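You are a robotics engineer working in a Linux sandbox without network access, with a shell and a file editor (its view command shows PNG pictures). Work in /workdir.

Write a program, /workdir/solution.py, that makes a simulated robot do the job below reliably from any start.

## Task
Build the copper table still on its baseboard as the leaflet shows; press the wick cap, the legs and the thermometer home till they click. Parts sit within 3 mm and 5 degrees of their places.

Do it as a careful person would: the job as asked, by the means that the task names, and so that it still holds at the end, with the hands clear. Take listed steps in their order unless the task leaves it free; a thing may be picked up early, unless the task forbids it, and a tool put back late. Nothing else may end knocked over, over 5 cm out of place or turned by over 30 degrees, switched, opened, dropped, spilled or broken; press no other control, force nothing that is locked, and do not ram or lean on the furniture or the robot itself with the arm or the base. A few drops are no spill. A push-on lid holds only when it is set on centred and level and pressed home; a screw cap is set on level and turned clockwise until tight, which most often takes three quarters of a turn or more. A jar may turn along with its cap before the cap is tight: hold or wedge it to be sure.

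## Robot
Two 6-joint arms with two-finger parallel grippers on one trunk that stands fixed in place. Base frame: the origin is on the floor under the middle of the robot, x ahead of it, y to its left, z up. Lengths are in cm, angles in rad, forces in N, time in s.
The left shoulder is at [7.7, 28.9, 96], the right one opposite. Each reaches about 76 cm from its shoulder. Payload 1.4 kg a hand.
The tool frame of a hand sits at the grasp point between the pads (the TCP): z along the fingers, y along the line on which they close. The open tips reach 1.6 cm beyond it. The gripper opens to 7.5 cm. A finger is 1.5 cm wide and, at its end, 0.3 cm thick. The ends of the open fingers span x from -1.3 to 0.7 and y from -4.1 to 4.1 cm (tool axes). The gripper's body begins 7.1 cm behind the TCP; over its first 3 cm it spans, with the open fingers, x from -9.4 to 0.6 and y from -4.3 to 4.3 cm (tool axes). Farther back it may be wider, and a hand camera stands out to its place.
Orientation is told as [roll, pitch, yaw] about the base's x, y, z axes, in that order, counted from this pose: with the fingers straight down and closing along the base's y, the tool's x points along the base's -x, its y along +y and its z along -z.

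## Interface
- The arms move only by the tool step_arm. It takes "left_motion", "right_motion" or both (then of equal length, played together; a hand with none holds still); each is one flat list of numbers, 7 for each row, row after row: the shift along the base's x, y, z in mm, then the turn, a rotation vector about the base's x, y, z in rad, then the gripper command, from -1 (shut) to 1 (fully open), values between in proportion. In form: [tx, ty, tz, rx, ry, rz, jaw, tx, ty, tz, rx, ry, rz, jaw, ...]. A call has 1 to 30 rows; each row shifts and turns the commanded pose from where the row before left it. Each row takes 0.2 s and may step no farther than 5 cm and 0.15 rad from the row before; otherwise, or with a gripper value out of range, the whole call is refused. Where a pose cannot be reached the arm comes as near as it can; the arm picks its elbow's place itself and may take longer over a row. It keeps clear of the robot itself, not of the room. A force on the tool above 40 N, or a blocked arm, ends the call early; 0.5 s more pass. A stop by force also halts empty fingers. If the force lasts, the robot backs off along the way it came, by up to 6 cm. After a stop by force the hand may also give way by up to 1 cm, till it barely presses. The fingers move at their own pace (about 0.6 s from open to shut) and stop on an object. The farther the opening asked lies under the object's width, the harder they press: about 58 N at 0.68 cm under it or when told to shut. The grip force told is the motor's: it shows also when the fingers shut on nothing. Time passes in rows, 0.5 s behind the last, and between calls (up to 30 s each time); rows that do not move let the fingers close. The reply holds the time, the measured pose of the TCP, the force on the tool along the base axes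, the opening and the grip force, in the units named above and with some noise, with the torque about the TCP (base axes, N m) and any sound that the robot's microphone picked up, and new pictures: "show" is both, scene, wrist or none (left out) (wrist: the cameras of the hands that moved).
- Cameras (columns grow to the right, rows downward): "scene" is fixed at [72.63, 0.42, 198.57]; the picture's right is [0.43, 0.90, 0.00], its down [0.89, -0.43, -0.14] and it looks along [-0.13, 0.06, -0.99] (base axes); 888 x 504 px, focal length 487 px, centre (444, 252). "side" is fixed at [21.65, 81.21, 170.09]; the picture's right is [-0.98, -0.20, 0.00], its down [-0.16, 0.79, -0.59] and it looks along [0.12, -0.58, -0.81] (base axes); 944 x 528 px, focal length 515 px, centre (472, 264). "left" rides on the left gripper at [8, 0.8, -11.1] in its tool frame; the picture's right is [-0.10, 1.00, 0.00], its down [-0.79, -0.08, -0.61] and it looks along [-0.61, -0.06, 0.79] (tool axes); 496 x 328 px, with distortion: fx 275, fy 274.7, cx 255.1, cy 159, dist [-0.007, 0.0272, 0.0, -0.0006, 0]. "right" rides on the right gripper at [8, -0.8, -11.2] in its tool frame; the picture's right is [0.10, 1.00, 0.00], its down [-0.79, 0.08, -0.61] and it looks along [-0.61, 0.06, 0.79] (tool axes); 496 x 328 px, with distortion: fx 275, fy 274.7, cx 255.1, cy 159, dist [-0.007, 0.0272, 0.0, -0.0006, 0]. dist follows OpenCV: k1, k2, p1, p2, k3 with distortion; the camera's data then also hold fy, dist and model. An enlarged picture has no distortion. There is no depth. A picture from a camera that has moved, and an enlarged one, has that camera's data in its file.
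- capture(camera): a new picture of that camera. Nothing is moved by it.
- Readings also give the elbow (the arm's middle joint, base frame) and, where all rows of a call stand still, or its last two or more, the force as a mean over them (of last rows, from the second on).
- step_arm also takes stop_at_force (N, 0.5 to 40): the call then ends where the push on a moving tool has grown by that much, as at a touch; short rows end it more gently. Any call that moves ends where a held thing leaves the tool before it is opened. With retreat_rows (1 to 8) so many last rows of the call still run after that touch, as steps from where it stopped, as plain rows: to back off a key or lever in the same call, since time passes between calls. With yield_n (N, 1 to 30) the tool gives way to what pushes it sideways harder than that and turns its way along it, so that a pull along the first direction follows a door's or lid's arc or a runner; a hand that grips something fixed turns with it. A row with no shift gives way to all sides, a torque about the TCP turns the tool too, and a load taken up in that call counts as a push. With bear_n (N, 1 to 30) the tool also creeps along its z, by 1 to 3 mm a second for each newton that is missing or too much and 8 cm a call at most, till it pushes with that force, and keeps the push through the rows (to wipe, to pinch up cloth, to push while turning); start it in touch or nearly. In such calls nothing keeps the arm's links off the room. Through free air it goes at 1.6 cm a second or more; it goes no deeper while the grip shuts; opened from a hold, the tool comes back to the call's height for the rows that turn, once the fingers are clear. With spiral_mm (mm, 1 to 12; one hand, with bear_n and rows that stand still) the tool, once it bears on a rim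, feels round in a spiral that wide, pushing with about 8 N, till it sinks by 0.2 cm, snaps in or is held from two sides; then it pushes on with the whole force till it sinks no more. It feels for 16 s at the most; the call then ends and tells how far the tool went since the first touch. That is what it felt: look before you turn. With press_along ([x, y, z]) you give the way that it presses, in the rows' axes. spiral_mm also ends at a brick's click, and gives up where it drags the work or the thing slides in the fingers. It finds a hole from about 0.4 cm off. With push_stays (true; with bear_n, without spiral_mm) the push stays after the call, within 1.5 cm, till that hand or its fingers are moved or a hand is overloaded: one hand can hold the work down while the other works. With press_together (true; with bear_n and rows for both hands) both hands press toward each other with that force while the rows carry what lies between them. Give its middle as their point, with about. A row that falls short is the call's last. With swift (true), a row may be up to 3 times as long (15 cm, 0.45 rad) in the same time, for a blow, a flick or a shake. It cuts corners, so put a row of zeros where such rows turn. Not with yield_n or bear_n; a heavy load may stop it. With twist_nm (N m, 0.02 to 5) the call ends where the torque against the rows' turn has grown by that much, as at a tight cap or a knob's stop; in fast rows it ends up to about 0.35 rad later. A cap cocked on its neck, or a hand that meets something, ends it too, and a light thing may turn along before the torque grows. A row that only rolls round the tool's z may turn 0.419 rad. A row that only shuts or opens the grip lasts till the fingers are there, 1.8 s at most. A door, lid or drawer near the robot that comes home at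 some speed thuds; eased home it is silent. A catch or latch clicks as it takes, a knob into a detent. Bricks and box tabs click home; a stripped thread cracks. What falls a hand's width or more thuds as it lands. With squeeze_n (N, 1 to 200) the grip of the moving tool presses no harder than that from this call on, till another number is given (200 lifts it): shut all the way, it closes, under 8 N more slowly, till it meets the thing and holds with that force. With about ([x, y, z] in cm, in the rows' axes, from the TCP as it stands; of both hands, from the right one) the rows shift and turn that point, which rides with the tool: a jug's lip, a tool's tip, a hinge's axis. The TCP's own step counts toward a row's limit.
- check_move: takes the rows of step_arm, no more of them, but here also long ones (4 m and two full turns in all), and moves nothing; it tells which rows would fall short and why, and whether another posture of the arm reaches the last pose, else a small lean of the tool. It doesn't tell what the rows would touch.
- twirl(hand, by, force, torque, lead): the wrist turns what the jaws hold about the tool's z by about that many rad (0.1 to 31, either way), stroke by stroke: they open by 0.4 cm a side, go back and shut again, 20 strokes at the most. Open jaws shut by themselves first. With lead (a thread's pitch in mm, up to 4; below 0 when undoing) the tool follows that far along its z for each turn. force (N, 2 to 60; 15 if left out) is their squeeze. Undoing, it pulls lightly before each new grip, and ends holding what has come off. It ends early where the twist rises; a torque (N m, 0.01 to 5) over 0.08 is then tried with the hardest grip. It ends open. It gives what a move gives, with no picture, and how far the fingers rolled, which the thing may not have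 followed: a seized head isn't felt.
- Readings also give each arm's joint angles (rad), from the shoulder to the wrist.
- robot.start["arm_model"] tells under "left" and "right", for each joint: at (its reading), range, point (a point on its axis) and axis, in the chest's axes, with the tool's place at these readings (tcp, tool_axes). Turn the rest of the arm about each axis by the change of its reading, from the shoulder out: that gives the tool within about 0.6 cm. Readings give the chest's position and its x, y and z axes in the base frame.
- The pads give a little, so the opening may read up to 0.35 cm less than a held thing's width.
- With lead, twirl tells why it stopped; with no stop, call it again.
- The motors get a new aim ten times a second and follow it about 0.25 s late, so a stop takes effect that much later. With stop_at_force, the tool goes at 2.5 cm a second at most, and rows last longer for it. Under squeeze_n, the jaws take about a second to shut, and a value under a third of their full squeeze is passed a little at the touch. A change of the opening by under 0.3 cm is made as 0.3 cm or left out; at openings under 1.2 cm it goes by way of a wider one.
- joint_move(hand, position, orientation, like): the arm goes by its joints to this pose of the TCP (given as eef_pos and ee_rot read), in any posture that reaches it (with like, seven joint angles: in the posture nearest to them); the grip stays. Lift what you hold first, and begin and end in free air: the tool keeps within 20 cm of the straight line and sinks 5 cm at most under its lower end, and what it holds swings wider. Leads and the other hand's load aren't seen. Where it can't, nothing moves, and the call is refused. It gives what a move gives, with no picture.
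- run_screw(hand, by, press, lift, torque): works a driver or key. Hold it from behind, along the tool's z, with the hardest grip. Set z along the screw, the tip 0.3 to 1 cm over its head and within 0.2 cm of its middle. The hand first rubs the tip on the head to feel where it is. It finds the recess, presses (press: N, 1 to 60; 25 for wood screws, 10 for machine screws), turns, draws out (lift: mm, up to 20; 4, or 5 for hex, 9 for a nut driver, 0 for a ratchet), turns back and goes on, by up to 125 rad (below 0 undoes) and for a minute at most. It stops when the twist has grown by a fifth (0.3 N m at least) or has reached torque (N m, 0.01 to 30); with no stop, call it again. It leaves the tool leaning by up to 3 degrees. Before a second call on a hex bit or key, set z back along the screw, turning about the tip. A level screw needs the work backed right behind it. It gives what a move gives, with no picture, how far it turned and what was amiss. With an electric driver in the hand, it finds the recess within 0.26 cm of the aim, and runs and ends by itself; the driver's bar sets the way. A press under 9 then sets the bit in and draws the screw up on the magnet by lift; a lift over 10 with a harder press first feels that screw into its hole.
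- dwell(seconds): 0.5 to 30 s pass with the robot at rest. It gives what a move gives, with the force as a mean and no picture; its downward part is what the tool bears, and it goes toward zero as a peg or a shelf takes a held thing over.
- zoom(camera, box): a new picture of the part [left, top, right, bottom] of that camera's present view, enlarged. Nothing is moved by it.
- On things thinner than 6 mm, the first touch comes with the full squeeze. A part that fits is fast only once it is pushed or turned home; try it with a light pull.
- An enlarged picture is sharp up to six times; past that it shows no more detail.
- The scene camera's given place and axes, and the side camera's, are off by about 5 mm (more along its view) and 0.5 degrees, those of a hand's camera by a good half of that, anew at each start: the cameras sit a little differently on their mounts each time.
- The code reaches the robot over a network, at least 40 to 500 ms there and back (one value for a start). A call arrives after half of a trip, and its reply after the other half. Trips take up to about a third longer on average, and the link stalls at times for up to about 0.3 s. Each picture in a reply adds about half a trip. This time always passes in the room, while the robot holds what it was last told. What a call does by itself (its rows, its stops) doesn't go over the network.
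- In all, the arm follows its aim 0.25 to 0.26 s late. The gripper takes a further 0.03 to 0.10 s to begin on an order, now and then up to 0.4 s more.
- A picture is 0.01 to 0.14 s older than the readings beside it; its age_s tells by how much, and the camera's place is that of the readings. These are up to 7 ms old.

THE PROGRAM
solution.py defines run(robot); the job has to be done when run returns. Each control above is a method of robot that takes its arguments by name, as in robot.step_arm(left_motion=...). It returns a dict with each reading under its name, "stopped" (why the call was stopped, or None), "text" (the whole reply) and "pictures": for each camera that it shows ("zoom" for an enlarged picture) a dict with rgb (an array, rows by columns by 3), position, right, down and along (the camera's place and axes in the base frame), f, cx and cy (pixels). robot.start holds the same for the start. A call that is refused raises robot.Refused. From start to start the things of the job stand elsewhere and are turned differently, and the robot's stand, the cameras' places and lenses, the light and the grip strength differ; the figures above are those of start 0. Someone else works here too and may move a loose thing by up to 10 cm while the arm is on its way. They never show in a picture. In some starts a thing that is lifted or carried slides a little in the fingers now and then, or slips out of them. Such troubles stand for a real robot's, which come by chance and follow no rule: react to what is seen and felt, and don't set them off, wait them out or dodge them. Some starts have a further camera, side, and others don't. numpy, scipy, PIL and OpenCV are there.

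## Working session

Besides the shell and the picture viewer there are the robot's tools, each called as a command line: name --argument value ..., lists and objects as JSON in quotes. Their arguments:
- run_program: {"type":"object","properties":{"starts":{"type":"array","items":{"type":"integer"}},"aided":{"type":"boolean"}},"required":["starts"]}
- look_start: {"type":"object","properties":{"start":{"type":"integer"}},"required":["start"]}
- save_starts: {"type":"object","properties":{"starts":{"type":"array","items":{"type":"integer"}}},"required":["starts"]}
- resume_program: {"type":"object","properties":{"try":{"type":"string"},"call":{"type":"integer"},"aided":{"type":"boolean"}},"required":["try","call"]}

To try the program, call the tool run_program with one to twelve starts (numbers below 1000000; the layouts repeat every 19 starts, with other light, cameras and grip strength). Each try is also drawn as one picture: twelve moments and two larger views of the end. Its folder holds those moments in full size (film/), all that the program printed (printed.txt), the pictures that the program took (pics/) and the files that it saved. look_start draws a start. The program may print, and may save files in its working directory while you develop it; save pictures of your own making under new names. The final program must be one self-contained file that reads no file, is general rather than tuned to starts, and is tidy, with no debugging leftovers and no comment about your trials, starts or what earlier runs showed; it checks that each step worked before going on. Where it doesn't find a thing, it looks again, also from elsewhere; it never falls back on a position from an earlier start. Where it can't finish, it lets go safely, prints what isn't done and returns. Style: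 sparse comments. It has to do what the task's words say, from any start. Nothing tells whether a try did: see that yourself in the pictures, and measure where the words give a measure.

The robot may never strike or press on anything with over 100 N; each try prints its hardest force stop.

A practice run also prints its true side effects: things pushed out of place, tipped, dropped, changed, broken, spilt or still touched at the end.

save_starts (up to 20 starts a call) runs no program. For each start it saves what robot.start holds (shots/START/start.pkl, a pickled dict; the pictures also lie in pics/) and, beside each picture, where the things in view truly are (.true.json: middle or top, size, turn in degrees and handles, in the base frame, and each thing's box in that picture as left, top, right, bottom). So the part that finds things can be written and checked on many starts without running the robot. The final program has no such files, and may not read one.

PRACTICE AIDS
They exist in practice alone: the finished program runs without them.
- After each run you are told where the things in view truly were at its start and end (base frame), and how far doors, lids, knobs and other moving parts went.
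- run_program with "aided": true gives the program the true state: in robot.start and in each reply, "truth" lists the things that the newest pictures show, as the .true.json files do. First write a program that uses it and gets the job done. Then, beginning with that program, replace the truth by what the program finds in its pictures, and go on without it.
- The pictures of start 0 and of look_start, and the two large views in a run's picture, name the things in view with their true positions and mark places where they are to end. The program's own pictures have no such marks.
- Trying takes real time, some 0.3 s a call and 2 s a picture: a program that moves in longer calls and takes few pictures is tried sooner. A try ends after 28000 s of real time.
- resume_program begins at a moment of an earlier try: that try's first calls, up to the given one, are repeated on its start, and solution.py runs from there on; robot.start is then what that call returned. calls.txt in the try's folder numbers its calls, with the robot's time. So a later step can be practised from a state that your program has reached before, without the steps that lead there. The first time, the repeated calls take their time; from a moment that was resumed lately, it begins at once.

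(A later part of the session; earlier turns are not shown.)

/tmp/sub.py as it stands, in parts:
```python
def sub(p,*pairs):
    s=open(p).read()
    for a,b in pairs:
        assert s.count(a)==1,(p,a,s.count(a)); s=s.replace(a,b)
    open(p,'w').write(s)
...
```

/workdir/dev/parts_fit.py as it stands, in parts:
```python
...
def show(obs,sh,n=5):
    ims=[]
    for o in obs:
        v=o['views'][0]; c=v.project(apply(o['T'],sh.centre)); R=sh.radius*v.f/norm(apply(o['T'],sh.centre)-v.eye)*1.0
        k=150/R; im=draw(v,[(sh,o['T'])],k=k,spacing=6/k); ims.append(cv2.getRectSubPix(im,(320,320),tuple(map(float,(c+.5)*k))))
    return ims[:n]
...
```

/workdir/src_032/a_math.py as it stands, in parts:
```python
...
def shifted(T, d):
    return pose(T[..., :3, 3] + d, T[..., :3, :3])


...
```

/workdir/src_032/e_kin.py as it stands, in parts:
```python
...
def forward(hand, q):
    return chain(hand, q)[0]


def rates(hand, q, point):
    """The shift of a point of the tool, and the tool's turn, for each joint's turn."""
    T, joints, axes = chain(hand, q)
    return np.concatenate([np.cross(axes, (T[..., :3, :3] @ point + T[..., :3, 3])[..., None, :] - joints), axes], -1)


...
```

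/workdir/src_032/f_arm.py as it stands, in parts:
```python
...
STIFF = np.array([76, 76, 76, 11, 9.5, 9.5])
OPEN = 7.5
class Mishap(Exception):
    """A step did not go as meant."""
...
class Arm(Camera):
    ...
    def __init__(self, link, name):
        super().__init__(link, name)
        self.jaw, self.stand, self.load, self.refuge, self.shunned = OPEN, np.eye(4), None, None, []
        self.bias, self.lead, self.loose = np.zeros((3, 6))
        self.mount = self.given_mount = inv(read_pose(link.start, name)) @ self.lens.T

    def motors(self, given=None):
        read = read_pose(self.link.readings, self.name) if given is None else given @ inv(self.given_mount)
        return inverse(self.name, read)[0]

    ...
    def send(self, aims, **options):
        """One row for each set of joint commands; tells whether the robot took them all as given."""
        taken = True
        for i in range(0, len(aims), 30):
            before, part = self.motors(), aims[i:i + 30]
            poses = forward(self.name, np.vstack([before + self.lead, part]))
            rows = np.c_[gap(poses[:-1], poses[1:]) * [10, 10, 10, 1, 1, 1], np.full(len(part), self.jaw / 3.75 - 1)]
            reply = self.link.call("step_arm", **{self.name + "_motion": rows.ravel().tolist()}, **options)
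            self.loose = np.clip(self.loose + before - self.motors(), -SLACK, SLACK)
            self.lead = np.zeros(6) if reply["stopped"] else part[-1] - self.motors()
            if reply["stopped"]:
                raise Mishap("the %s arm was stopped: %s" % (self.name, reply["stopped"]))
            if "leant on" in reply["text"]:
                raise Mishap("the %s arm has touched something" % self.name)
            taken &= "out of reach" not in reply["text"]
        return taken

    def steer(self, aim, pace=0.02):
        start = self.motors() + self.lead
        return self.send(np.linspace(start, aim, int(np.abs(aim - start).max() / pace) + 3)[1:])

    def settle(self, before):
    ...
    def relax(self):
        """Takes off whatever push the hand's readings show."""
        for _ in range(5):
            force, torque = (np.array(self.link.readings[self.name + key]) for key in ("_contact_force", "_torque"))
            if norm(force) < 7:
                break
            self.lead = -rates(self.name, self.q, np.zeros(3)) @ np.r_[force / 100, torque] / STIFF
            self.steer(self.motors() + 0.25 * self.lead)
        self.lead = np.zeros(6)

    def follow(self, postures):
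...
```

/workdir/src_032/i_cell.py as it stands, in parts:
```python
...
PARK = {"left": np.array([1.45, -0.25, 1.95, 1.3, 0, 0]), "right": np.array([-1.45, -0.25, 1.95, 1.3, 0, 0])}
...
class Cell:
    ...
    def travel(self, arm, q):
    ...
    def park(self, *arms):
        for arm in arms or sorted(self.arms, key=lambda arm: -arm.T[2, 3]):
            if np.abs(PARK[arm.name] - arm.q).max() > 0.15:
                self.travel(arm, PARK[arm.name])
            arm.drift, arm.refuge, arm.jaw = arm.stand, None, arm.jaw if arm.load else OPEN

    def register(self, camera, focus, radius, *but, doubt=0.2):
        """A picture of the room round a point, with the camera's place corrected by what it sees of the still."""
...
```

```bash
cd /workdir; cat > /tmp/e1.py <<'E'
exec(open('dev/sub.py').read())
sub('src/f_arm.py',
('''        self.jaw, self.stand, self.load, self.refuge, self.shunned = OPEN, np.eye(4), None, None, []
''','''        self.jaw, self.stand, self.load, self.refuge, self.shunned, self.astray = OPEN, np.eye(4), None, None, [], False
'''),
('''            if reply["stopped"]:
                raise Mishap("the %s arm was stopped: %s" % (self.name, reply["stopped"]))
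            if "leant on" in reply["text"]:
                raise Mishap("the %s arm has touched something" % self.name)
            taken &= "out of reach" not in reply["text"]
''','''            taken &= "out of reach" not in reply["text"]
            self.astray |= bool(reply["stopped"]) or "leant on" in reply["text"] or not taken
            if reply["stopped"]:
                raise Mishap("the %s arm was stopped: %s" % (self.name, reply["stopped"]))
            if "leant on" in reply["text"]:
                raise Mishap("the %s arm has touched something" % self.name)
'''),
('''        """Takes off whatever push the hand's readings show."""
        for _ in range(5):
            force, torque = (np.array(self.link.readings[self.name + key]) for key in ("_contact_force", "_torque"))
            if norm(force) < 7:
                break
            self.lead = -rates(self.name, self.q, np.zeros(3)) @ np.r_[force / 100, torque] / STIFF
            self.steer(self.motors() + 0.25 * self.lead)
        self.lead = np.zeros(6)
''','''        """Takes off, step by step, whatever push the readings show; a light one may be just the joints' friction."""
        start = self.T
        for _ in range(8):
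            force, torque = (np.array(self.link.readings[self.name + key]) for key in ("_contact_force", "_torque"))
            if norm(force) < (7 if self.astray else 15) or norm(gap(start, self.T)[:3]) > 0.6:
                break
            J = rates(self.name, self.q, np.zeros(3))
            self.lead = -J @ np.r_[force / 100, torque] / STIFF
            self.steer(self.motors() + self.lead * max(0.25, 1 - 1.2 / norm(self.lead @ J[:, :3])))
        self.lead, self.astray = np.zeros(6), False
'''))
sub('src/i_cell.py',
('''            if np.abs(PARK[arm.name] - arm.q).max() > 0.15:
                self.travel(arm, PARK[arm.name])
''','''            if np.abs(PARK[arm.name] - arm.q).max() > 0.15:
                # A tilt that was measured at the fingers does not hold for the arm far from there.
                arm.drift = shifted(arm.stand, (arm.T - arm.stand @ forward(arm.name, arm.q))[:3, 3])
                self.travel(arm, PARK[arm.name])
'''))
E
python3 /tmp/e1.py; for s in 105 109; do echo == $s; awk '/STEP cooler 0/,/STEP head 0/' runs/032_start$s/log.txt | grep -v "register\|trim\|gauge" | cut -c1-150; done
```

```text
== 105
[469 803s] STEP cooler 0 real 1444 cpu 288 mem 265
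[469 803s]   choose cooler 0.28 left lean 0 z 5.0
[471 812s]     seek#343 spot cooler score 0.53 n 279 strain 0.7 [ 0.8  0.  -0.1 -0.5  0.1 -0.1]
[474 816s]     seek#344 spot cooler score 0.57 n 304 strain 0.2 [ 0.3 -0.1  0.3  0.1  0.1 -0. ]
[480 825s]    respun 0
[480 825s]   took cooler w 5.75 local [1.2 0.4 1.  0.1 0.5 0.2]
[482 831s]    respun 0
[482 831s]   carried cooler w 5.75 lean 1
[483 839s]   post right
[485 839s]     seek#349 measure cooler score 0.49 n 182 strain 0.1 [-0.   0.1  0.1 -0.   0.  -0. ]
[485 839s]    respun 0
[485 839s]    measure [-1.5 -2.1 21.8 -0.6 -0.2  2.5]
[489 850s]     seek#353 measure cooler score 0.43 n 270 strain 1.2 [ 0.3  0.2  0.2 -0.1  0.1  0. ]
[489 850s]    measure [-0.3  0.3 13.6  0.6  1.   0.2]
[492 853s]     seek#357 measure cooler score 0.47 n 259 strain 0.4 [ 0.1  0.2  0.1 -0.1  0.1  0. ]
[492 853s]    measure [-0.3  0.4 13.2  0.7  1.   0.8]
[495 861s]     seek#361 measure cooler score 0.47 n 241 strain 0.6 [ 0.1 -0.1 -0.1 -0.1  0.   0.1]
[495 861s]    measure [ 0.4 -0.3  7.7 -0.1  0.3 -0. ]
[497 865s]    lower True 0.77 F [0.7, 0.1, -0.9]
[499 865s]     seek#365 measure cooler score 0.45 n 223 strain 0.3 [ 0.   0.  -0.  -0.1  0.   0.1]
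[499 865s]    measure [ 0.5 -0.9  0.7 -0.3  0.2  0.6]
[499 865s]   enter True
[500 869s]    bear 3 dev [-0.3  0.3 -1.2 -0.2  0.5  0.6] F [1.0, -1.2, 3.7] [-0.14, -0.04, 0.02] lean 0
[501 870s]    bear 0 dev [-0.3  0.3  0.5  0.1  0.1  0. ] F [-1.3, 1.3, -1.3] [-0.03, -0.02, 0.03] lean 1
[503 870s]     seek#369 measure cooler score 0.51 n 222 strain 0.3 [ 0.1 -0.  -0.1 -0.1  0.   0.1]
[503 870s]    measure [-0.2 -0.4 -0.4 -0.   0.6  1. ]
[503 870s]   pressed True
[510 877s]     seek#375 seat cooler score 0.58 n 895 strain 0.6 [-0.4  1.4 -0.1 -0.  -0.4  0.4]
[513 897s] SEATED cooler [-0.2  0.8 -0.4] 0.19
[515 897s]   glance leaf 0.87 base 0.53 bloc 0.83 ring 0.76 boil 0.73 head 0.70 cool 0.63 siev 0.69 burn 0.48 cap 0.00 coil 0.61 ther 0.52 leg 0.00 le
[517 897s] STEP coil 0 real 1555 cpu 314 mem 265
[517 897s]   choose coil 2.51 right lean 76 z 4.8
[519 904s]     seek#376 spot coil score 0.41 n 382 strain 3.0 [-0.4 -0.   1.8  8.4  3.   3.5]
[522 910s]     seek#377 spot coil score 0.43 n 473 strain 0.8 [-0.  -0.4  0.9  3.3  0.7  0.1]
[527 921s]   took coil w 5.08 local [ 0.5 -0.8 -1.1 -8.6  0.4 -2.8]
[530 930s]   carried coil w 5.08 lean 76
[531 937s]   post left
[533 937s]     seek#386 measure coil score 0.29 n 252 strain 0.3 [ 0.9  0.9  0.5  0.   0.  -0. ]
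[533 937s]    measure [ 6.1  7.4 83.7  4.6 -4.4  0.8]
[537 944s]     seek#390 measure coil score 0.42 n 316 strain 0.8 [ 0.3  0.1 -0.2 -0.  -0.   0. ]
[537 944s]    measure [-1.1  0.2 80.4 -0.4  0.5 -0.5]
[540 949s]     seek#394 measure coil score 0.42 n 309 strain 3.8 [ 0.2 -0.1 -0.5 -0.  -0.   0. ]
[540 949s]    measure [ 0.3  0.8 80.3 -0.6 -0.  -0.2]
[543 954s]    lower True 2.03 F [0.7, -0.1, 0.6]
[546 957s]     seek#398 measure coil score 0.44 n 283 strain 0.5 [ 0.5  0.4  0.  -0.1  0.1 -0. ]
[546 957s]    measure [ 0.6  0.6 57.3 -0.2 -0.2  0. ]
[549 962s]     seek#402 measure coil score 0.45 n 274 strain 0.5 [ 0.6  0.5  0.2 -0.1  0.1 -0. ]
[549 962s]    measure [-0.1  1.  53.5  0.2 -0.2  0.1]
[552 966s]     seek#406 measure coil score 0.49 n 248 strain 0.2 [-0.1 -0.1 -0.  -0.1  0.1  0. ]
[552 966s]    measure [ 0.  -0.7 51.8  0.1 -0.1 -0.1]
[556 973s]    lower True 2.58 F [-0.9, -0.2, 1.2]
[559 975s]     seek#410 measure coil score 0.47 n 108 strain 0.2 [-0.2 -0.1  0.1  0.   0.  -0. ]
[559 975s]    measure [ 1.4  1.3 26.2  0.8 -0.3 -0. ]
[562 980s]     seek#414 measure coil score 0.43 n 107 strain 1.7 [-0.2 -0.2  0.3  0.  -0.  -0. ]
[562 980s]    measure [ 2.1  1.9 26.2  1.2 -0.6 -0.1]
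[565 985s]     seek#418 measure coil score 0.48 n 106 strain 0.4 [-0.6 -0.5  0.   0.   0.  -0. ]
[565 985s]    measure [ 2.4  2.6 25.6  1.5 -0.9  0. ]
[568 991s]     seek#422 measure coil score 0.41 n 105 strain 1.2 [-0.7 -0.6  0.1  0.  -0.  -0. ]
[568 991s]    measure [ 2.8  2.9 25.8  1.3 -1.1  0.1]
[571 997s]     seek#426 measure coil score 0.33 n 108 strain 1.4 [ 0.2  0.2  0.4  0.  -0.  -0. ]
[571 997s]    measure [ 3.3  3.7 25.8  1.4 -0.8  0. ]
[574 1003s]     seek#430 measure coil score 0.39 n 109 strain 1.0 [ 0.4  0.4  0.4  0.  -0.  -0. ]
[574 1003s]    measure [ 3.8  4.5 25.9  1.5 -0.6 -0. ]
[574 1003s]   enter False
[577 1008s]     seek#434 measure coil score 0.36 n 209 strain 5.1 [ 1.1  1.2  0.8  0.   0.  -0. ]
[577 1008s]    measure [-12.8 -13.9  47.   -4.5   4.7   0.2]
[580 1014s]    lower True 0.46 F [-0.5, 1.1, 1.4]
[583 1016s]     seek#438 measure coil score 0.40 n 305 strain 2.3 [-2.1 -2.2 -0.7 -0.1  0.  -0. ]
[583 1016s]    measure [-1.7  0.6 81.7 -0.8 -0.1  0.1]
[586 1021s]     seek#442 measure coil score 0.41 n 307 strain 4.9 [-1.  -1.2 -0.9 -0.   0.   0. ]
[586 1021s]    measure [-0.1 -1.1 79.6 -1.3 -0.3 -0.5]
[589 1027s]     seek#446 measure coil score 0.39 n 317 strain 7.1 [-0.5 -0.9 -0.9  0.   0.1  0. ]
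[589 1027s]    measure [-0.5 -1.2 78.  -1.1 -0.2 -0.7]
[592 1032s]     seek#450 measure coil score 0.39 n 309 strain 13.4 [-0.4 -0.8 -1.2 -0.   0.   0. ]
[592 1032s]    measure [ 0.  -0.6 77.4 -0.5 -0.4 -0.9]
[595 1037s]    lower True 1.74 F [0.4, 0.6, 0.3]
[598 1040s]     seek#454 measure coil score 0.45 n 281 strain 0.5 [-0.3 -0.3  0.  -0.1  0.1 -0. ]
[598 1040s]    measure [ 0.3  0.2 56.6  0.6 -0.3 -0. ]
[603 1047s]    lower True 3.06 F [0.5, -0.5, 0.4]
[606 1048s]     seek#458 measure coil score 0.49 n 101 strain 0.6 [-0.9 -0.8 -0.1  0.  -0.  -0. ]
[606 1048s]    measure [ 0.7  2.6 25.4  1.6 -0.3  0.5]
[609 1053s]     seek#462 measure coil score 0.48 n 103 strain 0.2 [-0.7 -0.7 -0.1 -0.   0.  -0. ]
[609 1053s]    measure [ 0.8  2.9 25.2  1.9 -0.5  0.6]
[612 1060s]     seek#466 measure coil score 0.34 n 107 strain 1.5 [-0.4 -0.3  0.3  0.  -0.  -0. ]
[612 1060s]    measure [ 1.9  4.1 25.5  1.8 -0.3  0.6]
[615 1065s]     seek#470 measure coil score 0.43 n 107 strain 1.0 [-0.5 -0.5  0.1 -0.  -0.  -0. ]
[615 1065s]    measure [ 2.   4.4 25.5  2.  -0.4  0.6]
[618 1071s]     seek#474 measure coil score 0.32 n 110 strain 1.3 [-0.   0.1  0.3  0.  -0.  -0. ]
[618 1071s]    measure [ 2.3  4.6 25.4  1.8 -0.3  0.8]
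[621 1077s]     seek#478 measure coil score 0.38 n 110 strain 0.4 [ 0.1  0.2  0.2  0.   0.  -0. ]
[621 1077s]    measure [ 2.7  5.4 25.4  1.4 -0.3  0.7]
[621 1077s]   enter False
[623 1084s]   post left
[625 1084s]     seek#482 measure coil score 0.33 n 179 strain 4.5 [ 2.4  2.4  0.7  0.  -0.  -0. ]
[625 1084s]    measure [ -8.2 -15.5  47.3  -6.    3.5   0.2]
[629 1092s]     seek#486 measure coil score 0.24 n 264 strain 0.3 [-0.4 -0.4 -0.1 -0.   0.1 -0. ]
[629 1092s]    measure [ 0.4  2.  84.8 -0.5  0.3  0. ]
[632 1098s]     seek#490 measure coil score 0.28 n 262 strain 0.4 [-0.8 -0.8 -0.4 -0.   0.   0. ]
[632 1098s]    measure [-1.8  0.3 79.6 -0.3 -0.4  0. ]
[635 1102s]     seek#494 measure coil score 0.45 n 243 strain 8.9 [-3.2 -3.1 -0.2  0.  -0.1 -0. ]
[635 1102s]    measure [-3.6 -4.4 78.4 -0.5 -0.8 -0.7]
[638 1108s]     seek#498 measure coil score 0.48 n 260 strain 2.5 [-0.3 -0.3 -0.6 -0.  -0.1  0. ]
[638 1108s]    measure [ 0.  -2.5 75.5 -0.1 -0.3 -0.2]
[641 1113s]     seek#502 measure coil score 0.48 n 264 strain 0.4 [-0.7 -0.7 -0.1  0.  -0.1 -0. ]
[641 1113s]    measure [ 1.2  0.2 77.7 -0.1 -0.  -0.4]
[644 1118s]    lower True 1.77 F [-0.5, -0.8, 1.3]
[647 1120s]     seek#506 measure coil score 0.47 n 242 strain 0.2 [-0.4 -0.4 -0.  -0.  -0.  -0. ]
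[647 1120s]    measure [ 0.3  0.5 56.8  0.2  0.  -0. ]
[652 1127s]    lower True 3.08 F [0.4, 0.2, 0.4]
[655 1129s]     seek#510 measure coil score 0.50 n 82 strain 1.1 [-1.  -1.  -0.   0.  -0.1 -0. ]
[655 1129s]    measure [ 1.7  1.8 27.1  1.4 -0.5  0.3]
[658 1133s]     seek#514 measure coil score 0.52 n 78 strain 0.8 [-1.2 -1.2 -0.2  0.  -0.  -0. ]
[658 1133s]    measure [ 3.4  3.3 26.7  2.1 -1.3  0.4]
[661 1141s]     seek#518 measure coil score 0.49 n 77 strain 0.2 [ 0.6  0.6  0.3  0.  -0.  -0. ]
[661 1141s]    measure [ 4.9  4.8 26.4  0.7 -0.6 -0.1]
[664 1147s]     seek#522 measure coil score 0.47 n 78 strain 1.6 [-1.1 -1.1 -0.   0.1 -0.  -0. ]
[664 1147s]    measure [ 2.5  2.4 25.9  1.  -1.  -0. ]
[667 1152s]     seek#526 measure coil score 0.49 n 76 strain 0.9 [-1.  -1.  -0.1  0.  -0.  -0. ]
[667 1152s]    measure [ 2.5  2.7 25.8  1.2 -1.  -0.2]
[670 1158s]     seek#530 measure coil score 0.48 n 75 strain 0.1 [ 0.1  0.   0.1  0.  -0.  -0. ]
[670 1158s]    measure [ 3.7  3.7 26.   1.1 -0.8 -0.2]
[670 1158s]   enter False
[673 1163s]     seek#534 measure coil score 0.50 n 168 strain 0.1 [-0.5 -0.5 -0.  -0.   0.   0. ]
[673 1163s]    measure [-18.  -16.7  45.2  -5.3   4.8   0. ]
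[678 1173s]     seek#538 measure coil score 0.47 n 252 strain 1.5 [-2.  -1.9 -0.6 -0.  -0.1  0. ]
[678 1173s]    measure [ 0.4  0.8 84.3 -0.7  0.2  0.3]
[681 1180s]     seek#542 measure coil score 0.46 n 257 strain 5.5 [-1.1 -1.  -0.9 -0.  -0.1  0. ]
[681 1180s]    measure [-1.5 -2.1 77.1 -1.2  0.3  0. ]
[684 1186s]     seek#546 measure coil score 0.46 n 264 strain 4.9 [-0.7 -0.7 -0.8  0.  -0.1  0. ]
[684 1186s]    measure [-0.1  0.3 78.4  0.  -0.  -0.6]
[687 1192s]    lower True 1.84 F [-1.7, -2.3, 1.0]
[690 1193s]     seek#550 measure coil score 0.48 n 235 strain 0.8 [-0.4 -0.4  0.1 -0.  -0.  -0. ]
[690 1193s]    measure [ 0.9  1.7 58.7  0.3 -0.5 -0.2]
[693 1198s]     seek#554 measure coil score 0.53 n 224 strain 0.3 [-0.5 -0.4 -0.2 -0.  -0.   0. ]
[693 1198s]    measure [ 0.2 -1.1 52.7 -0.7 -0.1 -0. ]
[696 1203s]     seek#558 measure coil score 0.55 n 221 strain 0.8 [-1.3 -1.2 -0.2 -0.  -0.1 -0. ]
[696 1203s]    measure [-0.6 -1.4 51.3 -0.8  0.4  0.1]
[699 1209s]     seek#562 measure coil score 0.56 n 217 strain 0.5 [-1.1 -1.  -0.2 -0.  -0.1  0. ]
[699 1209s]    measure [ 0.  -0.3 52.2 -0.4  0.2  0. ]
[703 1216s]    lower True 2.62 F [-1.2, -0.1, 2.3]
[706 1219s]     seek#566 measure coil score 0.46 n 90 strain 0.3 [ 0.5  0.5  0.3  0.  -0.  -0. ]
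[706 1219s]    measure [ 2.7  4.  26.2  1.1  0.   0. ]
[709 1224s]     seek#570 measure coil score 0.46 n 75 strain 0.2 [ 0.7  0.6  0.3 -0.  -0.  -0. ]
[709 1224s]    measure [ 3.   4.5 25.7  1.5 -0.2  0.2]
[712 1230s]     seek#574 measure coil score 0.43 n 93 strain 0.4 [ 0.6  0.5  0.3  0.  -0.  -0. ]
[712 1230s]    measure [ 2.5  4.1 25.8  1.6 -0.5  0.5]
[715 1236s]     seek#578 measure coil score 0.42 n 93 strain 0.2 [ 0.5  0.4  0.3  0.  -0.  -0. ]
[715 1236s]    measure [ 2.7  3.7 25.9  1.4 -0.9  0.4]
[718 1242s]     seek#582 measure coil score 0.45 n 74 strain 1.4 [-1.2 -1.2 -0.1  0.1 -0.  -0. ]
[718 1242s]    measure [ 1.2  2.1 25.7  1.7 -1.4 -0.1]
[721 1249s]     seek#586 measure coil score 0.45 n 82 strain 1.5 [-0.4 -0.4  0.2  0.  -0.1 -0. ]
[721 1249s]    measure [ 2.5  4.  25.7  1.4 -0.9  0.2]
[721 1249s]   enter False
[722 1254s]   !! seat the coil does not go in
[722 1254s] MISHAP the coil does not go in
[724 1257s]   recovered [(7.5, None), (5.08, 'coil')]
[730 1270s]   glance leaf 0.87 base 0.52 bloc 0.84 ring 0.75 boil 0.72 head 0.72 cool 0.64 siev 0.67 burn 0.48 cap 0.00 coil 0.61 ther 0.51 leg 0.00 l
[732 1270s] STEP coil 1 real 2249 cpu 445 mem 265
[737 1283s]   carried coil w 5.08 lean 78
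[738 1290s]   post left
[740 1290s]     seek#592 measure coil score 0.34 n 243 strain 1.6 [ 2.1  1.9  1.1  0.  -0.   0. ]
[740 1290s]    measure [ 6.9  8.4 94.9  4.3 -5.   0.5]
[744 1306s]     seek#604 measure coil score 0.52 n 315 strain 1.9 [ 2.2  1.9  0.7 -0.1  0.1  0. ]
[744 1306s]    measure [-1.4  0.4 82.  -0.1 -0.  -0.3]
[747 1310s]     seek#608 measure coil score 0.51 n 303 strain 0.9 [ 1.6  1.4  0.7 -0.   0.  -0. ]
[747 1310s]    measure [-0.7  1.1 79.7 -0.2 -0.1 -0.2]
[750 1315s]     seek#612 measure coil score 0.49 n 301 strain 0.9 [ 1.1  1.   0.5 -0.1  0.1 -0. ]
[750 1315s]    measure [ 0.2  0.2 78.1 -0.5 -0.  -0.4]
[753 1320s]    lower True 1.81 F [-0.1, -0.3, 0.9]
[756 1323s]     seek#616 measure coil score 0.48 n 275 strain 1.1 [ 0.2  0.2  0.3 -0.1 -0.1 -0. ]
[756 1323s]    measure [ 1.9  0.6 56.9 -0.2 -0.7 -0.5]
[759 1328s]     seek#620 measure coil score 0.49 n 272 strain 0.2 [-0.1 -0.1  0.1 -0.1 -0.  -0. ]
[759 1328s]    measure [-0.  -1.4 53.6 -0.4 -0.3 -0.6]
[762 1332s]     seek#624 measure coil score 0.50 n 265 strain 0.5 [-0.3 -0.3  0.1 -0.  -0.  -0. ]
[762 1332s]    measure [-2.1  0.1 53.  -0.2  0.2  0.1]
[765 1337s]     seek#628 measure coil score 0.35 n 267 strain 8.6 [ 0.6  0.7  1.1 -0.1 -0.2 -0. ]
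[765 1337s]    measure [ 2.8  1.  52.4 -0.2 -0.2 -0.5]
[768 1343s]     seek#632 measure coil score 0.33 n 287 strain 4.8 [ 1.5  1.4  1.2 -0.1 -0.1 -0. ]
[768 1343s]    measure [ 3.3  3.4 54.7  0.4 -0.8  0.2]
[771 1349s]     seek#636 measure coil score 0.39 n 276 strain 5.1 [ 0.9  0.9  1.  -0.2 -0.1 -0. ]
[771 1349s]    measure [-0.3 -0.3 52.4  0.2 -0.3  0.2]
[775 1357s]    lower False 2.64 F [-0.1, 1.6, 1.7]
[775 1357s]   enter False
[778 1359s]     seek#640 measure coil score 0.50 n 236 strain 2.7 [-1.8 -1.5 -0.3  0.   0.1 -0. ]
[778 1359s]    measure [-0.4  1.1 86.5  1.4 -1.1  0.2]
[782 1370s]     seek#644 measure coil score 0.51 n 310 strain 1.4 [-0.3 -0.3 -0.4 -0.1  0.   0. ]
[782 1370s]    measure [ 0.9 -1.6 80.2 -1.1  0.6 -0.3]
[785 1377s]     seek#648 measure coil score 0.51 n 312 strain 9.6 [ 0.3 -0.  -0.9 -0.1  0.   0. ]
[785 1377s]    measure [ 0.4  1.1 80.1  0.3  0.1 -0.3]
[788 1382s]     seek#652 measure coil score 0.51 n 309 strain 0.3 [-0.6 -0.5 -0.1 -0.1  0.  -0. ]
[788 1382s]    measure [-0.6  0.5 78.5  0.2 -0.2  0. ]
[791 1387s]    lower True 1.85 F [-0.5, 0.0, 0.3]
[794 1389s]     seek#656 measure coil score 0.47 n 283 strain 2.5 [-1.5 -1.3 -0.2 -0.1 -0.1 -0. ]
[794 1389s]    measure [-0.4  0.6 55.4  0.1 -0.3  0.1]
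[799 1396s]    lower False 2.94 F [-2.5, -1.8, 1.4]
[799 1396s]   enter False
[801 1401s]   post left
[803 1401s]     seek#660 measure coil score 0.52 n 203 strain 0.6 [-1.2 -1.1 -0.5 -0.   0.1  0. ]
[803 1401s]    measure [ 2.7  3.8 88.5  1.7 -1.4 -0.5]
[807 1412s]     seek#664 measure coil score 0.51 n 270 strain 0.3 [ 0.1  0.1 -0.1 -0.1 -0.   0. ]
[807 1412s]    measure [-0.7 -0.4 83.  -0.6  0.1 -0.2]
[810 1417s]     seek#668 measure coil score 0.53 n 265 strain 5.8 [ 0.4  0.3 -0.6 -0.1 -0.   0. ]
[810 1417s]    measure [ 0.4  0.3 79.5 -0.4  0.1 -0. ]
[813 1422s]    lower True 1.95 F [0.9, 0.2, 0.5]
[816 1424s]     seek#672 measure coil score 0.49 n 242 strain 3.4 [-0.2 -0.1  0.5 -0.  -0.1 -0. ]
[816 1424s]    measure [-0.8  0.6 57.1 -0.3  0.1  0.3]
[819 1429s]     seek#676 measure coil score 0.50 n 237 strain 0.0 [-0.2 -0.2 -0.1 -0.  -0.  -0. ]
[819 1429s]    measure [ 0.9  0.7 54.2 -0.3 -0.2 -0. ]
[822 1433s]     seek#680 measure coil score 0.50 n 229 strain 1.1 [-0.7 -0.7 -0.6 -0.   0.   0. ]
[822 1433s]    measure [ 0.6 -0.2 52.9 -0.3  0.1 -0.1]
[826 1439s]    lower False 2.69 F [-0.8, -0.5, 3.7]
[826 1439s]   enter False
[829 1441s]     seek#684 measure coil score 0.50 n 207 strain 1.2 [-0.1 -0.2 -0.4 -0.   0.   0. ]
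[829 1441s]    measure [ 3.   2.1 85.8  1.2 -0.8 -0.5]
[833 1450s]     seek#688 measure coil score 0.52 n 286 strain 2.7 [ 0.2  0.1 -0.4 -0.1 -0.   0. ]
< truncated lines 217-319 >
...-1.  -0.1 54.   0.1  0.2 -0.2]
[655 1050s]     seek#475 measure coil score 0.50 n 227 strain 6.0 [-3.2 -1.2 -1.  -0.1 -0.1 -0. ]
[655 1050s]    measure [ 0.8  0.9 52.6  0.3 -0.2 -0.2]
[658 1054s]     seek#479 measure coil score 0.51 n 226 strain 4.7 [-3.2 -1.2 -1.1 -0.1 -0.1 -0. ]
[658 1054s]    measure [ 0.7  0.7 52.5  0.2 -0.2 -0.2]
[662 1059s]    lower False 2.65 F [-1.1, -0.7, 3.5]
[662 1059s]   enter False
[665 1061s]     seek#483 measure coil score 0.50 n 249 strain 1.3 [-1.  -0.5 -0.9  0.   0.   0. ]
[665 1061s]    measure [ 3.3  0.5 90.9  1.9 -2.  -0.5]
[669 1073s]     seek#487 measure coil score 0.49 n 296 strain 3.1 [-2.1 -0.9 -1.4 -0.  -0.1  0. ]
[669 1073s]    measure [ 1.   1.1 76.6 -0.5  0.6 -0.1]
[672 1079s]     seek#491 measure coil score 0.46 n 306 strain 13.8 [-0.2 -0.3 -1.3 -0.   0.   0. ]
[672 1079s]    measure [ 1.1  0.2 86.1  0.7 -0.5 -0.6]
[675 1085s]     seek#495 measure coil score 0.49 n 286 strain 3.9 [-1.6 -0.8 -1.4 -0.  -0.1  0. ]
[675 1085s]    measure [-1.7  2.4 73.6 -0.5  0.5  0.1]
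[678 1091s]     seek#499 measure coil score 0.50 n 300 strain 0.8 [-1.8 -0.8 -0.8  0.  -0.  -0. ]
[678 1091s]    measure [-0.2 -0.  80.4 -0.  -0.2 -0.2]
[681 1096s]    lower True 2.04 F [0.1, -0.4, 1.1]
[684 1098s]     seek#503 measure coil score 0.56 n 238 strain 2.2 [-3.  -1.3 -1.6 -0.  -0.  -0. ]
[684 1098s]    measure [ 0.  -0.8 52.6 -0.4  0.1 -0.1]
[687 1101s]     seek#507 measure coil score 0.52 n 236 strain 2.9 [-3.3 -1.4 -1.5 -0.1 -0.  -0. ]
[687 1101s]    measure [ 0.  -0.1 53.8 -0.1  0.  -0.2]
[691 1107s]    lower False 2.78 F [-1.0, -1.1, 3.5]
[691 1107s]   enter False
[693 1110s]   post left
[695 1110s]     seek#511 measure coil score 0.54 n 200 strain 2.9 [-1.2 -0.4 -1.2 -0.1  0.   0. ]
[695 1110s]    measure [ 2.2  1.6 92.6  1.4 -1.2 -0.4]
[699 1120s]     seek#515 measure coil score 0.47 n 294 strain 8.7 [-1.7 -0.7  0.1  0.1 -0.2 -0. ]
[699 1120s]    measure [ 0.3  1.3 78.9 -0.3  0.5  0.1]
[702 1124s]     seek#519 measure coil score 0.44 n 305 strain 4.8 [-1.8 -0.8 -0.2  0.1 -0.1 -0. ]
[702 1124s]    measure [-0.2 -0.9 76.1 -0.3  0.5 -0.2]
[705 1129s]     seek#523 measure coil score 0.51 n 260 strain 4.5 [-1.5 -0.7 -0.1  0.  -0.  -0. ]
[705 1129s]    measure [ 1.  -0.2 79.6  0.1 -0.4 -0.4]
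[708 1133s]     seek#527 measure coil score 0.39 n 293 strain 4.8 [-1.9 -1.  -0.4  0.1 -0.  -0. ]
[708 1133s]    measure [-1.4 -0.2 75.4  0.1 -0.2  0. ]
[711 1138s]     seek#531 measure coil score 0.41 n 313 strain 1.4 [-1.4 -0.8 -0.5  0.1  0.  -0. ]
[711 1138s]    measure [-2.  -0.7 73.9 -0.2  0.1 -0.2]
[714 1143s]     seek#535 measure coil score 0.51 n 259 strain 5.7 [-1.1 -0.5  0.2 -0.  -0.  -0. ]
[714 1143s]    measure [ 1.1  1.3 80.5  0.8 -1.  -0.3]
[717 1148s]    lower True 2.05 F [-1.1, -0.4, 1.8]
[720 1152s]     seek#539 measure coil score 0.41 n 293 strain 4.2 [-2.5 -1.2 -0.8 -0.  -0.2 -0. ]
[720 1152s]    measure [-3.  -1.1 50.3 -0.9  0.7 -0. ]
[723 1158s]     seek#543 measure coil score 0.39 n 296 strain 3.1 [-1.8 -0.9 -0.5 -0.  -0.1 -0. ]
[723 1158s]    measure [ 1.1 -0.1 55.2  0.4 -0.5 -0.9]
[726 1162s]     seek#547 measure coil score 0.36 n 289 strain 6.0 [-2.6 -1.2 -0.7  0.  -0.1 -0. ]
[726 1162s]    measure [ 0.8  0.6 53.   0.  -0.4 -0.2]
[730 1169s]    lower False 2.7 F [-0.6, -0.1, 2.7]
[730 1169s]   enter False
[735 1171s]     seek#554 measure coil score 0.37 n 764 strain 0.7 [ 0.2  0.9  0.7 -0.5 -0.2 -0. ]
[735 1171s]    measure [ 7.8  6.7 96.5  1.7 -2.2 -0.5]
[739 1182s]     seek#557 measure coil score 0.44 n 309 strain 12.3 [-2.2 -1.1 -0.   0.1 -0.1 -0. ]
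[739 1182s]    measure [-1.5 -1.6 75.4 -0.4  0.8 -0. ]
[742 1187s]     seek#561 measure coil score 0.52 n 263 strain 7.9 [-1.4 -0.7  0.2  0.  -0.1 -0. ]
[742 1187s]    measure [ 0.6 -1.  78.5  0.2  0.1 -0.1]
[745 1192s]     seek#565 measure coil score 0.46 n 288 strain 6.1 [-1.3 -0.6  0.1  0.  -0.  -0. ]
[745 1192s]    measure [ 0.6 -0.9 78.5  0.2  0.  -0.3]
[748 1196s]     seek#569 measure coil score 0.47 n 293 strain 4.5 [-1.4 -0.7 -0.1  0.  -0.  -0. ]
[748 1196s]    measure [ 0.1  0.6 78.1  0.3  0.  -0.1]
[751 1201s]    lower True 1.81 F [0.2, 1.5, 1.4]
[754 1204s]     seek#573 measure coil score 0.40 n 299 strain 5.1 [-2.1 -1.1 -0.5 -0.  -0.1 -0. ]
[754 1204s]    measure [-1.4  0.  54.8 -0.3  0.4 -0.2]
[757 1209s]     seek#577 measure coil score 0.39 n 294 strain 4.0 [-2.  -1.1 -0.5  0.  -0.1 -0. ]
[757 1209s]    measure [ 0.1  0.7 53.4  0.2 -0.2  0.3]
[761 1215s]    lower False 2.74 F [-1.6, 0.3, 4.1]
[761 1215s]   enter False
[763 1218s]   !! seat the coil does not go in
[763 1218s] MISHAP the coil does not go in
[765 1220s]   recovered [(7.46, None), (5.04, 'coil')]
[770 1233s]   glance leaf 0.78 base 0.64 bloc 0.80 ring 0.65 boil 0.63 head 0.65 cool 0.47 siev 0.58 burn 0.50 cap 0.00 coil 0.55 ther 0.49 leg 0.00 l
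[772 1233s] STEP coil 1 real 2191 cpu 494 mem 360
[774 1241s]   carried coil w 5.04 lean 79
[775 1248s]   post left
[777 1248s]     seek#582 measure coil score 0.49 n 232 strain 2.9 [-1.8 -2.6 -1.2 -0.  -0.1 -0. ]
[777 1248s]    measure [-2.3 -7.2 83.2 -0.6  0.9 -0.3]
[782 1254s]     seek#586 measure coil score 0.50 n 293 strain 2.1 [-1.5 -2.2 -1.2 -0.1 -0.1 -0. ]
[782 1254s]    measure [-1.4  0.9 84.1 -0.5 -0.2  0.3]
[785 1259s]     seek#590 measure coil score 0.49 n 295 strain 2.6 [-1.7 -2.5 -1.4 -0.  -0.2 -0. ]
[785 1259s]    measure [-0.7  1.3 79.2 -0.3  0.3  0.3]
[788 1262s]     seek#594 measure coil score 0.47 n 292 strain 3.3 [-1.7 -2.5 -1.1 -0.1 -0.2 -0. ]
[788 1262s]    measure [ 0.3 -1.1 77.6 -0.4  0.5  0.2]
[791 1266s]     seek#598 measure coil score 0.48 n 293 strain 2.6 [-1.7 -2.5 -1.3 -0.  -0.2 -0. ]
[791 1266s]    measure [ 0.4 -1.  77.5 -0.3  0.4  0.2]
[794 1271s]    lower True 1.75 F [-0.4, -0.2, 1.1]
[797 1275s]     seek#602 measure coil score 0.42 n 282 strain 10.1 [-1.3 -1.6 -0.1 -0.1 -0.2 -0. ]
[797 1275s]    measure [-0.1  2.4 57.7  0.3 -0.7  0.3]
[800 1280s]     seek#606 measure coil score 0.43 n 255 strain 10.9 [-1.6 -2.1 -0.3 -0.  -0.2 -0. ]
[800 1280s]    measure [-0.7 -0.4 50.9  0.   0.4 -0.5]
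[804 1287s]    lower False 2.49 F [-2.1, -0.5, 2.5]
[804 1287s]   enter False
[807 1288s]     seek#610 measure coil score 0.53 n 232 strain 1.8 [-1.6 -2.4 -1.5 -0.   0.  -0. ]
[807 1288s]    measure [ 3.3  0.8 93.5  1.2 -2.3  0.4]
[811 1295s]     seek#614 measure coil score 0.47 n 297 strain 2.7 [-1.7 -2.5 -1.4 -0.1 -0.1  0. ]
[811 1295s]    measure [-0.3  0.5 76.6 -1.3  0.8 -0.4]
[814 1301s]     seek#618 measure coil score 0.49 n 298 strain 2.9 [-1.7 -2.4 -1.1 -0.1 -0.1 -0. ]
[814 1301s]    measure [-0.2  0.9 79.6 -0.6  0.  -0.5]
[817 1306s]     seek#622 measure coil score 0.48 n 292 strain 2.3 [-1.6 -2.4 -1.2 -0.1 -0.1 -0. ]
[817 1306s]    measure [-1.   1.5 78.  -0.2 -0.  -0.1]
[820 1310s]     seek#626 measure coil score 0.48 n 291 strain 2.4 [-1.6 -2.4 -1.3 -0.1 -0.1 -0. ]
[820 1310s]    measure [-0.   0.3 77.1  0.  -0.   0.3]
[823 1316s]    lower True 1.71 F [0.2, 0.7, 1.1]
[826 1318s]     seek#630 measure coil score 0.49 n 282 strain 5.2 [-1.5 -2.1 -0.7 -0.1 -0.2 -0. ]
[826 1318s]    measure [ 0.4  1.  57.8  0.2 -0.4  0.3]
[829 1322s]     seek#634 measure coil score 0.47 n 267 strain 9.5 [-1.9 -2.7 -0.8 -0.1 -0.2 -0. ]
[829 1322s]    measure [-0.2  1.  52.8  0.4  0.3  0.3]
[832 1326s]     seek#638 measure coil score 0.44 n 258 strain 11.1 [-1.8 -2.4 -0.5 -0.1 -0.2 -0. ]
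[832 1326s]    measure [-0.4  0.4 51.5  0.3  0.1  0.3]
[836 1332s]    lower False 2.55 F [-1.3, -0.5, 4.1]
[836 1332s]   enter False
[838 1336s]   post left
[840 1336s]     seek#642 measure coil score 0.46 n 218 strain 1.0 [-0.3 -0.5 -0.6 -0.   0.   0. ]
[840 1336s]    measure [ 0.9 -0.  88.9  0.9 -1.4  0.1]
[844 1346s]     seek#646 measure coil score 0.46 n 268 strain 4.6 [-1.4 -2.1 -0.6 -0.  -0.1 -0. ]
[844 1346s]    measure [-0.3  0.2 77.  -0.7  0.5  0.2]
[847 1350s]    lower True 1.7 F [0.8, -0.3, 2.4]
[850 1355s]     seek#650 measure coil score 0.47 n 243 strain 2.9 [-1.3 -2.  -0.9 -0.1 -0.1 -0. ]
[850 1355s]    measure [ 1.4  1.6 57.6 -0.2 -0.6 -0. ]
[853 1360s]     seek#654 measure coil score 0.41 n 239 strain 6.9 [-1.6 -2.4 -0.7 -0.1 -0.2 -0. ]
[853 1360s]    measure [ 1.3 -0.2 55.2  0.1 -0.2 -0.7]
[856 1365s]     seek#658 measure coil score 0.47 n 227 strain 9.3 [-1.7 -2.4 -0.5 -0.  -0.2 -0. ]
[856 1365s]    measure [ 0.2 -0.8 51.1 -0.2 -0.2 -0.6]
[860 1371s]    lower False 2.51 F [-0.9, 0.5, 2.5]
[860 1371s]   enter False
[863 1373s]     seek#662 measure coil score 0.44 n 209 strain 0.9 [-0.8 -1.3 -0.6 -0.   0.  -0. ]
[863 1373s]    measure [ 4.8 -0.6 92.1  0.4 -1.7 -0.2]
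[867 1379s]     seek#666 measure coil score 0.47 n 268 strain 2.4 [-1.1 -1.8 -1.3  0.  -0.2  0. ]
[867 1379s]    measure [ 0.2  3.  78.7 -0.2 -0.1 -0. ]
[870 1383s]     seek#670 measure coil score 0.49 n 258 strain 2.5 [-1.6 -2.4 -1.1 -0.1 -0.1 -0. ]
[870 1383s]    measure [ 1.1 -0.4 78.9 -0.2  0.   0.1]
[873 1387s]     seek#674 measure coil score 0.49 n 269 strain 2.0 [-1.3 -2.  -0.9 -0.  -0.1 -0. ]
[873 1387s]    measure [-0.9 -0.8 77.8  0.1  0.1  0. ]
[876 1391s]     seek#678 measure coil score 0.48 n 271 strain 2.9 [-1.3 -2.  -0.8 -0.  -0.1 -0. ]
[876 1391s]    measure [-0.5  0.4 77.8  0.4 -0.3  0.3]
[879 1396s]    lower True 1.78 F [-0.3, 1.1, 1.0]
[882 1398s]     seek#682 measure coil score 0.38 n 245 strain 5.4 [-1.7 -2.5 -0.9  0.1 -0.1 -0. ]
[882 1398s]    measure [-0.7  0.9 54.6  1.2 -0.1  0.4]
[885 1402s]     seek#686 measure coil score 0.37 n 238 strain 3.6 [-1.4 -2.1 -0.8  0.1 -0.  -0. ]
[885 1402s]    measure [ 0.9  0.1 53.4  1.8  0.1 -0.2]
[888 1409s]     seek#690 measure coil score 0.40 n 242 strain 1.7 [-1.2 -1.9 -0.9  0.1 -0.  -0. ]
[888 1409s]    measure [-0.6 -0.3 55.4  0.3 -0.3  0. ]
[893 1416s]    lower False 2.94 F [-0.5, -1.4, -0.2]
[893 1416s]   enter False
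[894 1418s]   !! seat the coil does not go in
[894 1418s] MISHAP the coil does not go in
[896 1420s]   recovered [(7.46, None), (5.04, 'coil')]
[900 1431s]   glance leaf 0.78 base 0.64 bloc 0.80 ring 0.64 boil 0.63 head 0.65 cool 0.47 siev 0.57 burn 0.50 cap 0.00 coil 0.55 ther 0.48 leg 0.00 l
[902 1431s] STEP coil 2 real 2489 cpu 561 mem 360
[904 1440s]   carried coil w 5.04 lean 11
[915 1451s]    lower True 3.6 F [-0.5, -0.1, 2.3]
[919 1455s]     seek#693 spot coil score 0.58 n 404 strain 4.6 [ -1.3   5.1  -1.  -32.4  17.7  -0.3]
[919 1455s]   set down
[920 1459s]   choose coil 0.45 right lean 76 z 9.0
[922 1462s]     seek#694 spot coil score 0.54 n 291 strain 0.4 [ 0.4  0.5 -0.6 -8.4  4.7 -0.3]
[925 1468s]     seek#695 spot coil score 0.53 n 364 strain 0.6 [ 0.4 -0.7  0.3 -2.9  1.5 -0. ]
[930 1477s]   took coil w 1.77 local [ 0.1 -0.2 -0.1  9.4  0.2  2.6]
[933 1485s]   carried coil w 1.77 lean 76
[934 1491s]   post left
[938 1491s]     seek#703 measure coil score 0.51 n 511 strain 0.7 [-0.2 -1.1  0.5 -0.4 -0.1 -0.1]
[938 1491s]    measure [-1.8 -0.1 88.8 -0.3  0.1 -0.7]
[941 1504s]    lower True 0.39 F [-0.6, -0.1, -0.8]
[944 1505s]     seek#706 measure coil score 0.61 n 344 strain 1.3 [ 0.3  0.3  0.3 -0.  -0.2 -0. ]
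[944 1505s]    measure [-1.3 -0.7 76.3 -0.2  0.   0. ]
[947 1509s]     seek#710 measure coil score 0.61 n 342 strain 5.1 [ 0.1  0.   0.7 -0.  -0.  -0. ]
[947 1509s]    measure [ 0.1  0.1 78.  -0.  -0.4  0. ]
[950 1514s]    lower True 1.8 F [-0.3, 0.2, 0.7]
[953 1515s]     seek#714 measure coil score 0.61 n 314 strain 1.9 [-0.4 -0.5  0.3 -0.1 -0.1 -0. ]
[953 1515s]    measure [-0.1 -0.5 55.9 -0.4 -0.4 -0.2]
[958 1521s]    lower True 2.99 F [-0.3, 0.1, 1.1]
[961 1523s]     seek#718 measure coil score 0.56 n 154 strain 1.5 [-0.7 -0.7  0.3  0.  -0.  -0. ]
[961 1523s]    measure [-0.2 -0.1 22.2 -0.2 -0.1 -0.2]
[967 1530s]    lower True 2.22 F [0.8, -0.3, 1.0]
[969 1530s]     seek#722 measure coil score 0.56 n 40 strain 0.2 [-0.8 -0.8 -0.1  0.  -0.  -0. ]
[969 1530s]    measure [-0.1 -1.2  2.6 -0.7 -0.   0.1]
[969 1530s]   enter True
[970 1534s]    bear 3 dev [-1.7 -1.2 -1.6 -0.5  0.1  0.1] F [3.1, 3.3, -1.1] [0.11, -0.09, 0.0] lean 77
[971 1535s]    bear 0 dev [ 0.1 -0.   1.6  0.2 -0.3 -0. ] F [1.2, 1.6, -2.7] [0.03, -0.09, 0.03] lean 76
[973 1535s]     seek#726 measure coil score 0.48 n 41 strain 0.6 [-0.9 -0.8 -0.3 -0.  -0.   0. ]
[973 1535s]    measure [-0.6 -2.3  1.  -0.2 -0.5  0.1]
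[973 1535s]   pressed True
[980 1542s]     seek#732 seat coil score 0.41 n 464 strain 2.6 [-0.7  2.  -1.   0.5  2.2  0.2]
[982 1559s] SEATED coil [-3.2  0.1  0. ] 1.66
[984 1559s]   glance leaf 0.78 base 0.65 bloc 0.81 ring 0.64 boil 0.62 head 0.64 cool 0.47 siev 0.57 burn 0.50 cap 0.00 coil 0.44 ther 0.49 leg 0.00 l
[986 1559s] STEP coil 3 real 2653 cpu 591 mem 360
[986 1559s]   choose coil 1.07 right lean 28 z 9.0
[988 1569s]     seek#733 spot coil score 0.40 n 252 strain 1.7 [ 0.   0.6 -0.8 -0.5 -0.4  0.4]
[991 1572s]     seek#734 spot coil score 0.41 n 263 strain 1.2 [ 0.4  0.3 -0.1 -0.4 -0.5  0.1]
[994 1577s]   took coil w 1.77 local [-1.8 -0.1 -1.2  0.2  0.1 -0.8]
[996 1581s]   carried coil w 1.77 lean 28
[997 1587s]   post left
[999 1587s]     seek#739 measure coil score 0.61 n 272 strain 1.0 [-0.9 -0.8  1.2  0.  -0.1 -0. ]
[999 1587s]    measure [-2.6 -1.6 92.1 -0.7 -0.4  0.1]
[1003 1592s]     seek#743 measure coil score 0.67 n 343 strain 3.2 [-1.6 -1.5  2.3  0.  -0.1 -0. ]
[1003 1592s]    measure [ 0.7 -2.6 81.4 -0.1  0.1 -0.3]
[1006 1596s]     seek#747 measure coil score 0.67 n 345 strain 5.0 [-1.3 -1.3  2.3  0.  -0.1 -0. ]
[1006 1596s]    measure [-0.6  0.  77.7  0.4  0.4  0.1]
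[1009 1601s]    lower True 1.77 F [1.8, 1.1, 0.1]
[1012 1604s]     seek#751 measure coil score 0.63 n 326 strain 1.8 [-1.6 -1.5  1.7 -0.  -0.1 -0. ]
[1012 1604s]    measure [-0.3  0.2 57.4  0.6  0.2  0.1]
[1017 1610s]    lower True 3.14 F [0.2, 0.6, -0.2]
[1020 1612s]     seek#755 measure coil score 0.53 n 133 strain 0.7 [-1.  -1.   1.1  0.   0.  -0. ]
[1020 1612s]    measure [-1.7 -0.7 19.4 -0.   1.2 -0.4]
[1023 1616s]     seek#759 measure coil score 0.52 n 134 strain 0.9 [-1.1 -1.1  1.1  0.  -0.  -0. ]
[1023 1616s]    measure [-0.7 -0.2 19.4  0.1  1.1 -0.3]
[1028 1622s]    lower True 1.94 F [1.4, 1.4, 0.9]
[1030 1622s]     seek#763 measure coil score 0.60 n 28 strain 0.7 [-1.1 -1.1  1.3 -0.  -0.  -0. ]
[1030 1622s]    measure [-0.8 -0.7  0.9 -0.5  1.  -0.2]
[1030 1622s]   enter True
[1031 1626s]    bear 3 dev [-0.1 -0.4 -0.3 -0.1  0.2 -0.2] F [-0.7, -0.5, 5.5] [-0.01, 0.08, 0.05] lean 28
[1032 1628s]    bear 0 dev [ 0.3  0.2  0.6  0.1 -0.1  0. ] F [-0.8, -0.7, 0.5] [-0.02, -0.03, 0.01] lean 28
[1034 1628s]     seek#767 measure coil score 0.57 n 28 strain 0.5 [-1.  -0.9  1.2  0.  -0.  -0. ]
[1034 1628s]    measure [-1.  -0.8  1.  -0.2  0.2 -0.2]
[1034 1628s]   pressed True
[1041 1634s]     seek#773 seat coil score 0.37 n 750 strain 0.9 [ 0.7  1.  -0.7 -0.5 -0.1 -1. ]
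[1043 1650s] SEATED coil [-0.2 -0.2  0.3] 0.66
[1045 1650s]   glance leaf 0.78 base 0.65 bloc 0.80 ring 0.65 boil 0.62 head 0.65 cool 0.47 siev 0.57 burn 0.50 cap 0.00 coil 0.45 ther 0.49 leg 0.00 
[1047 1650s] STEP head 0 real 2779 cpu 620 mem 360
```

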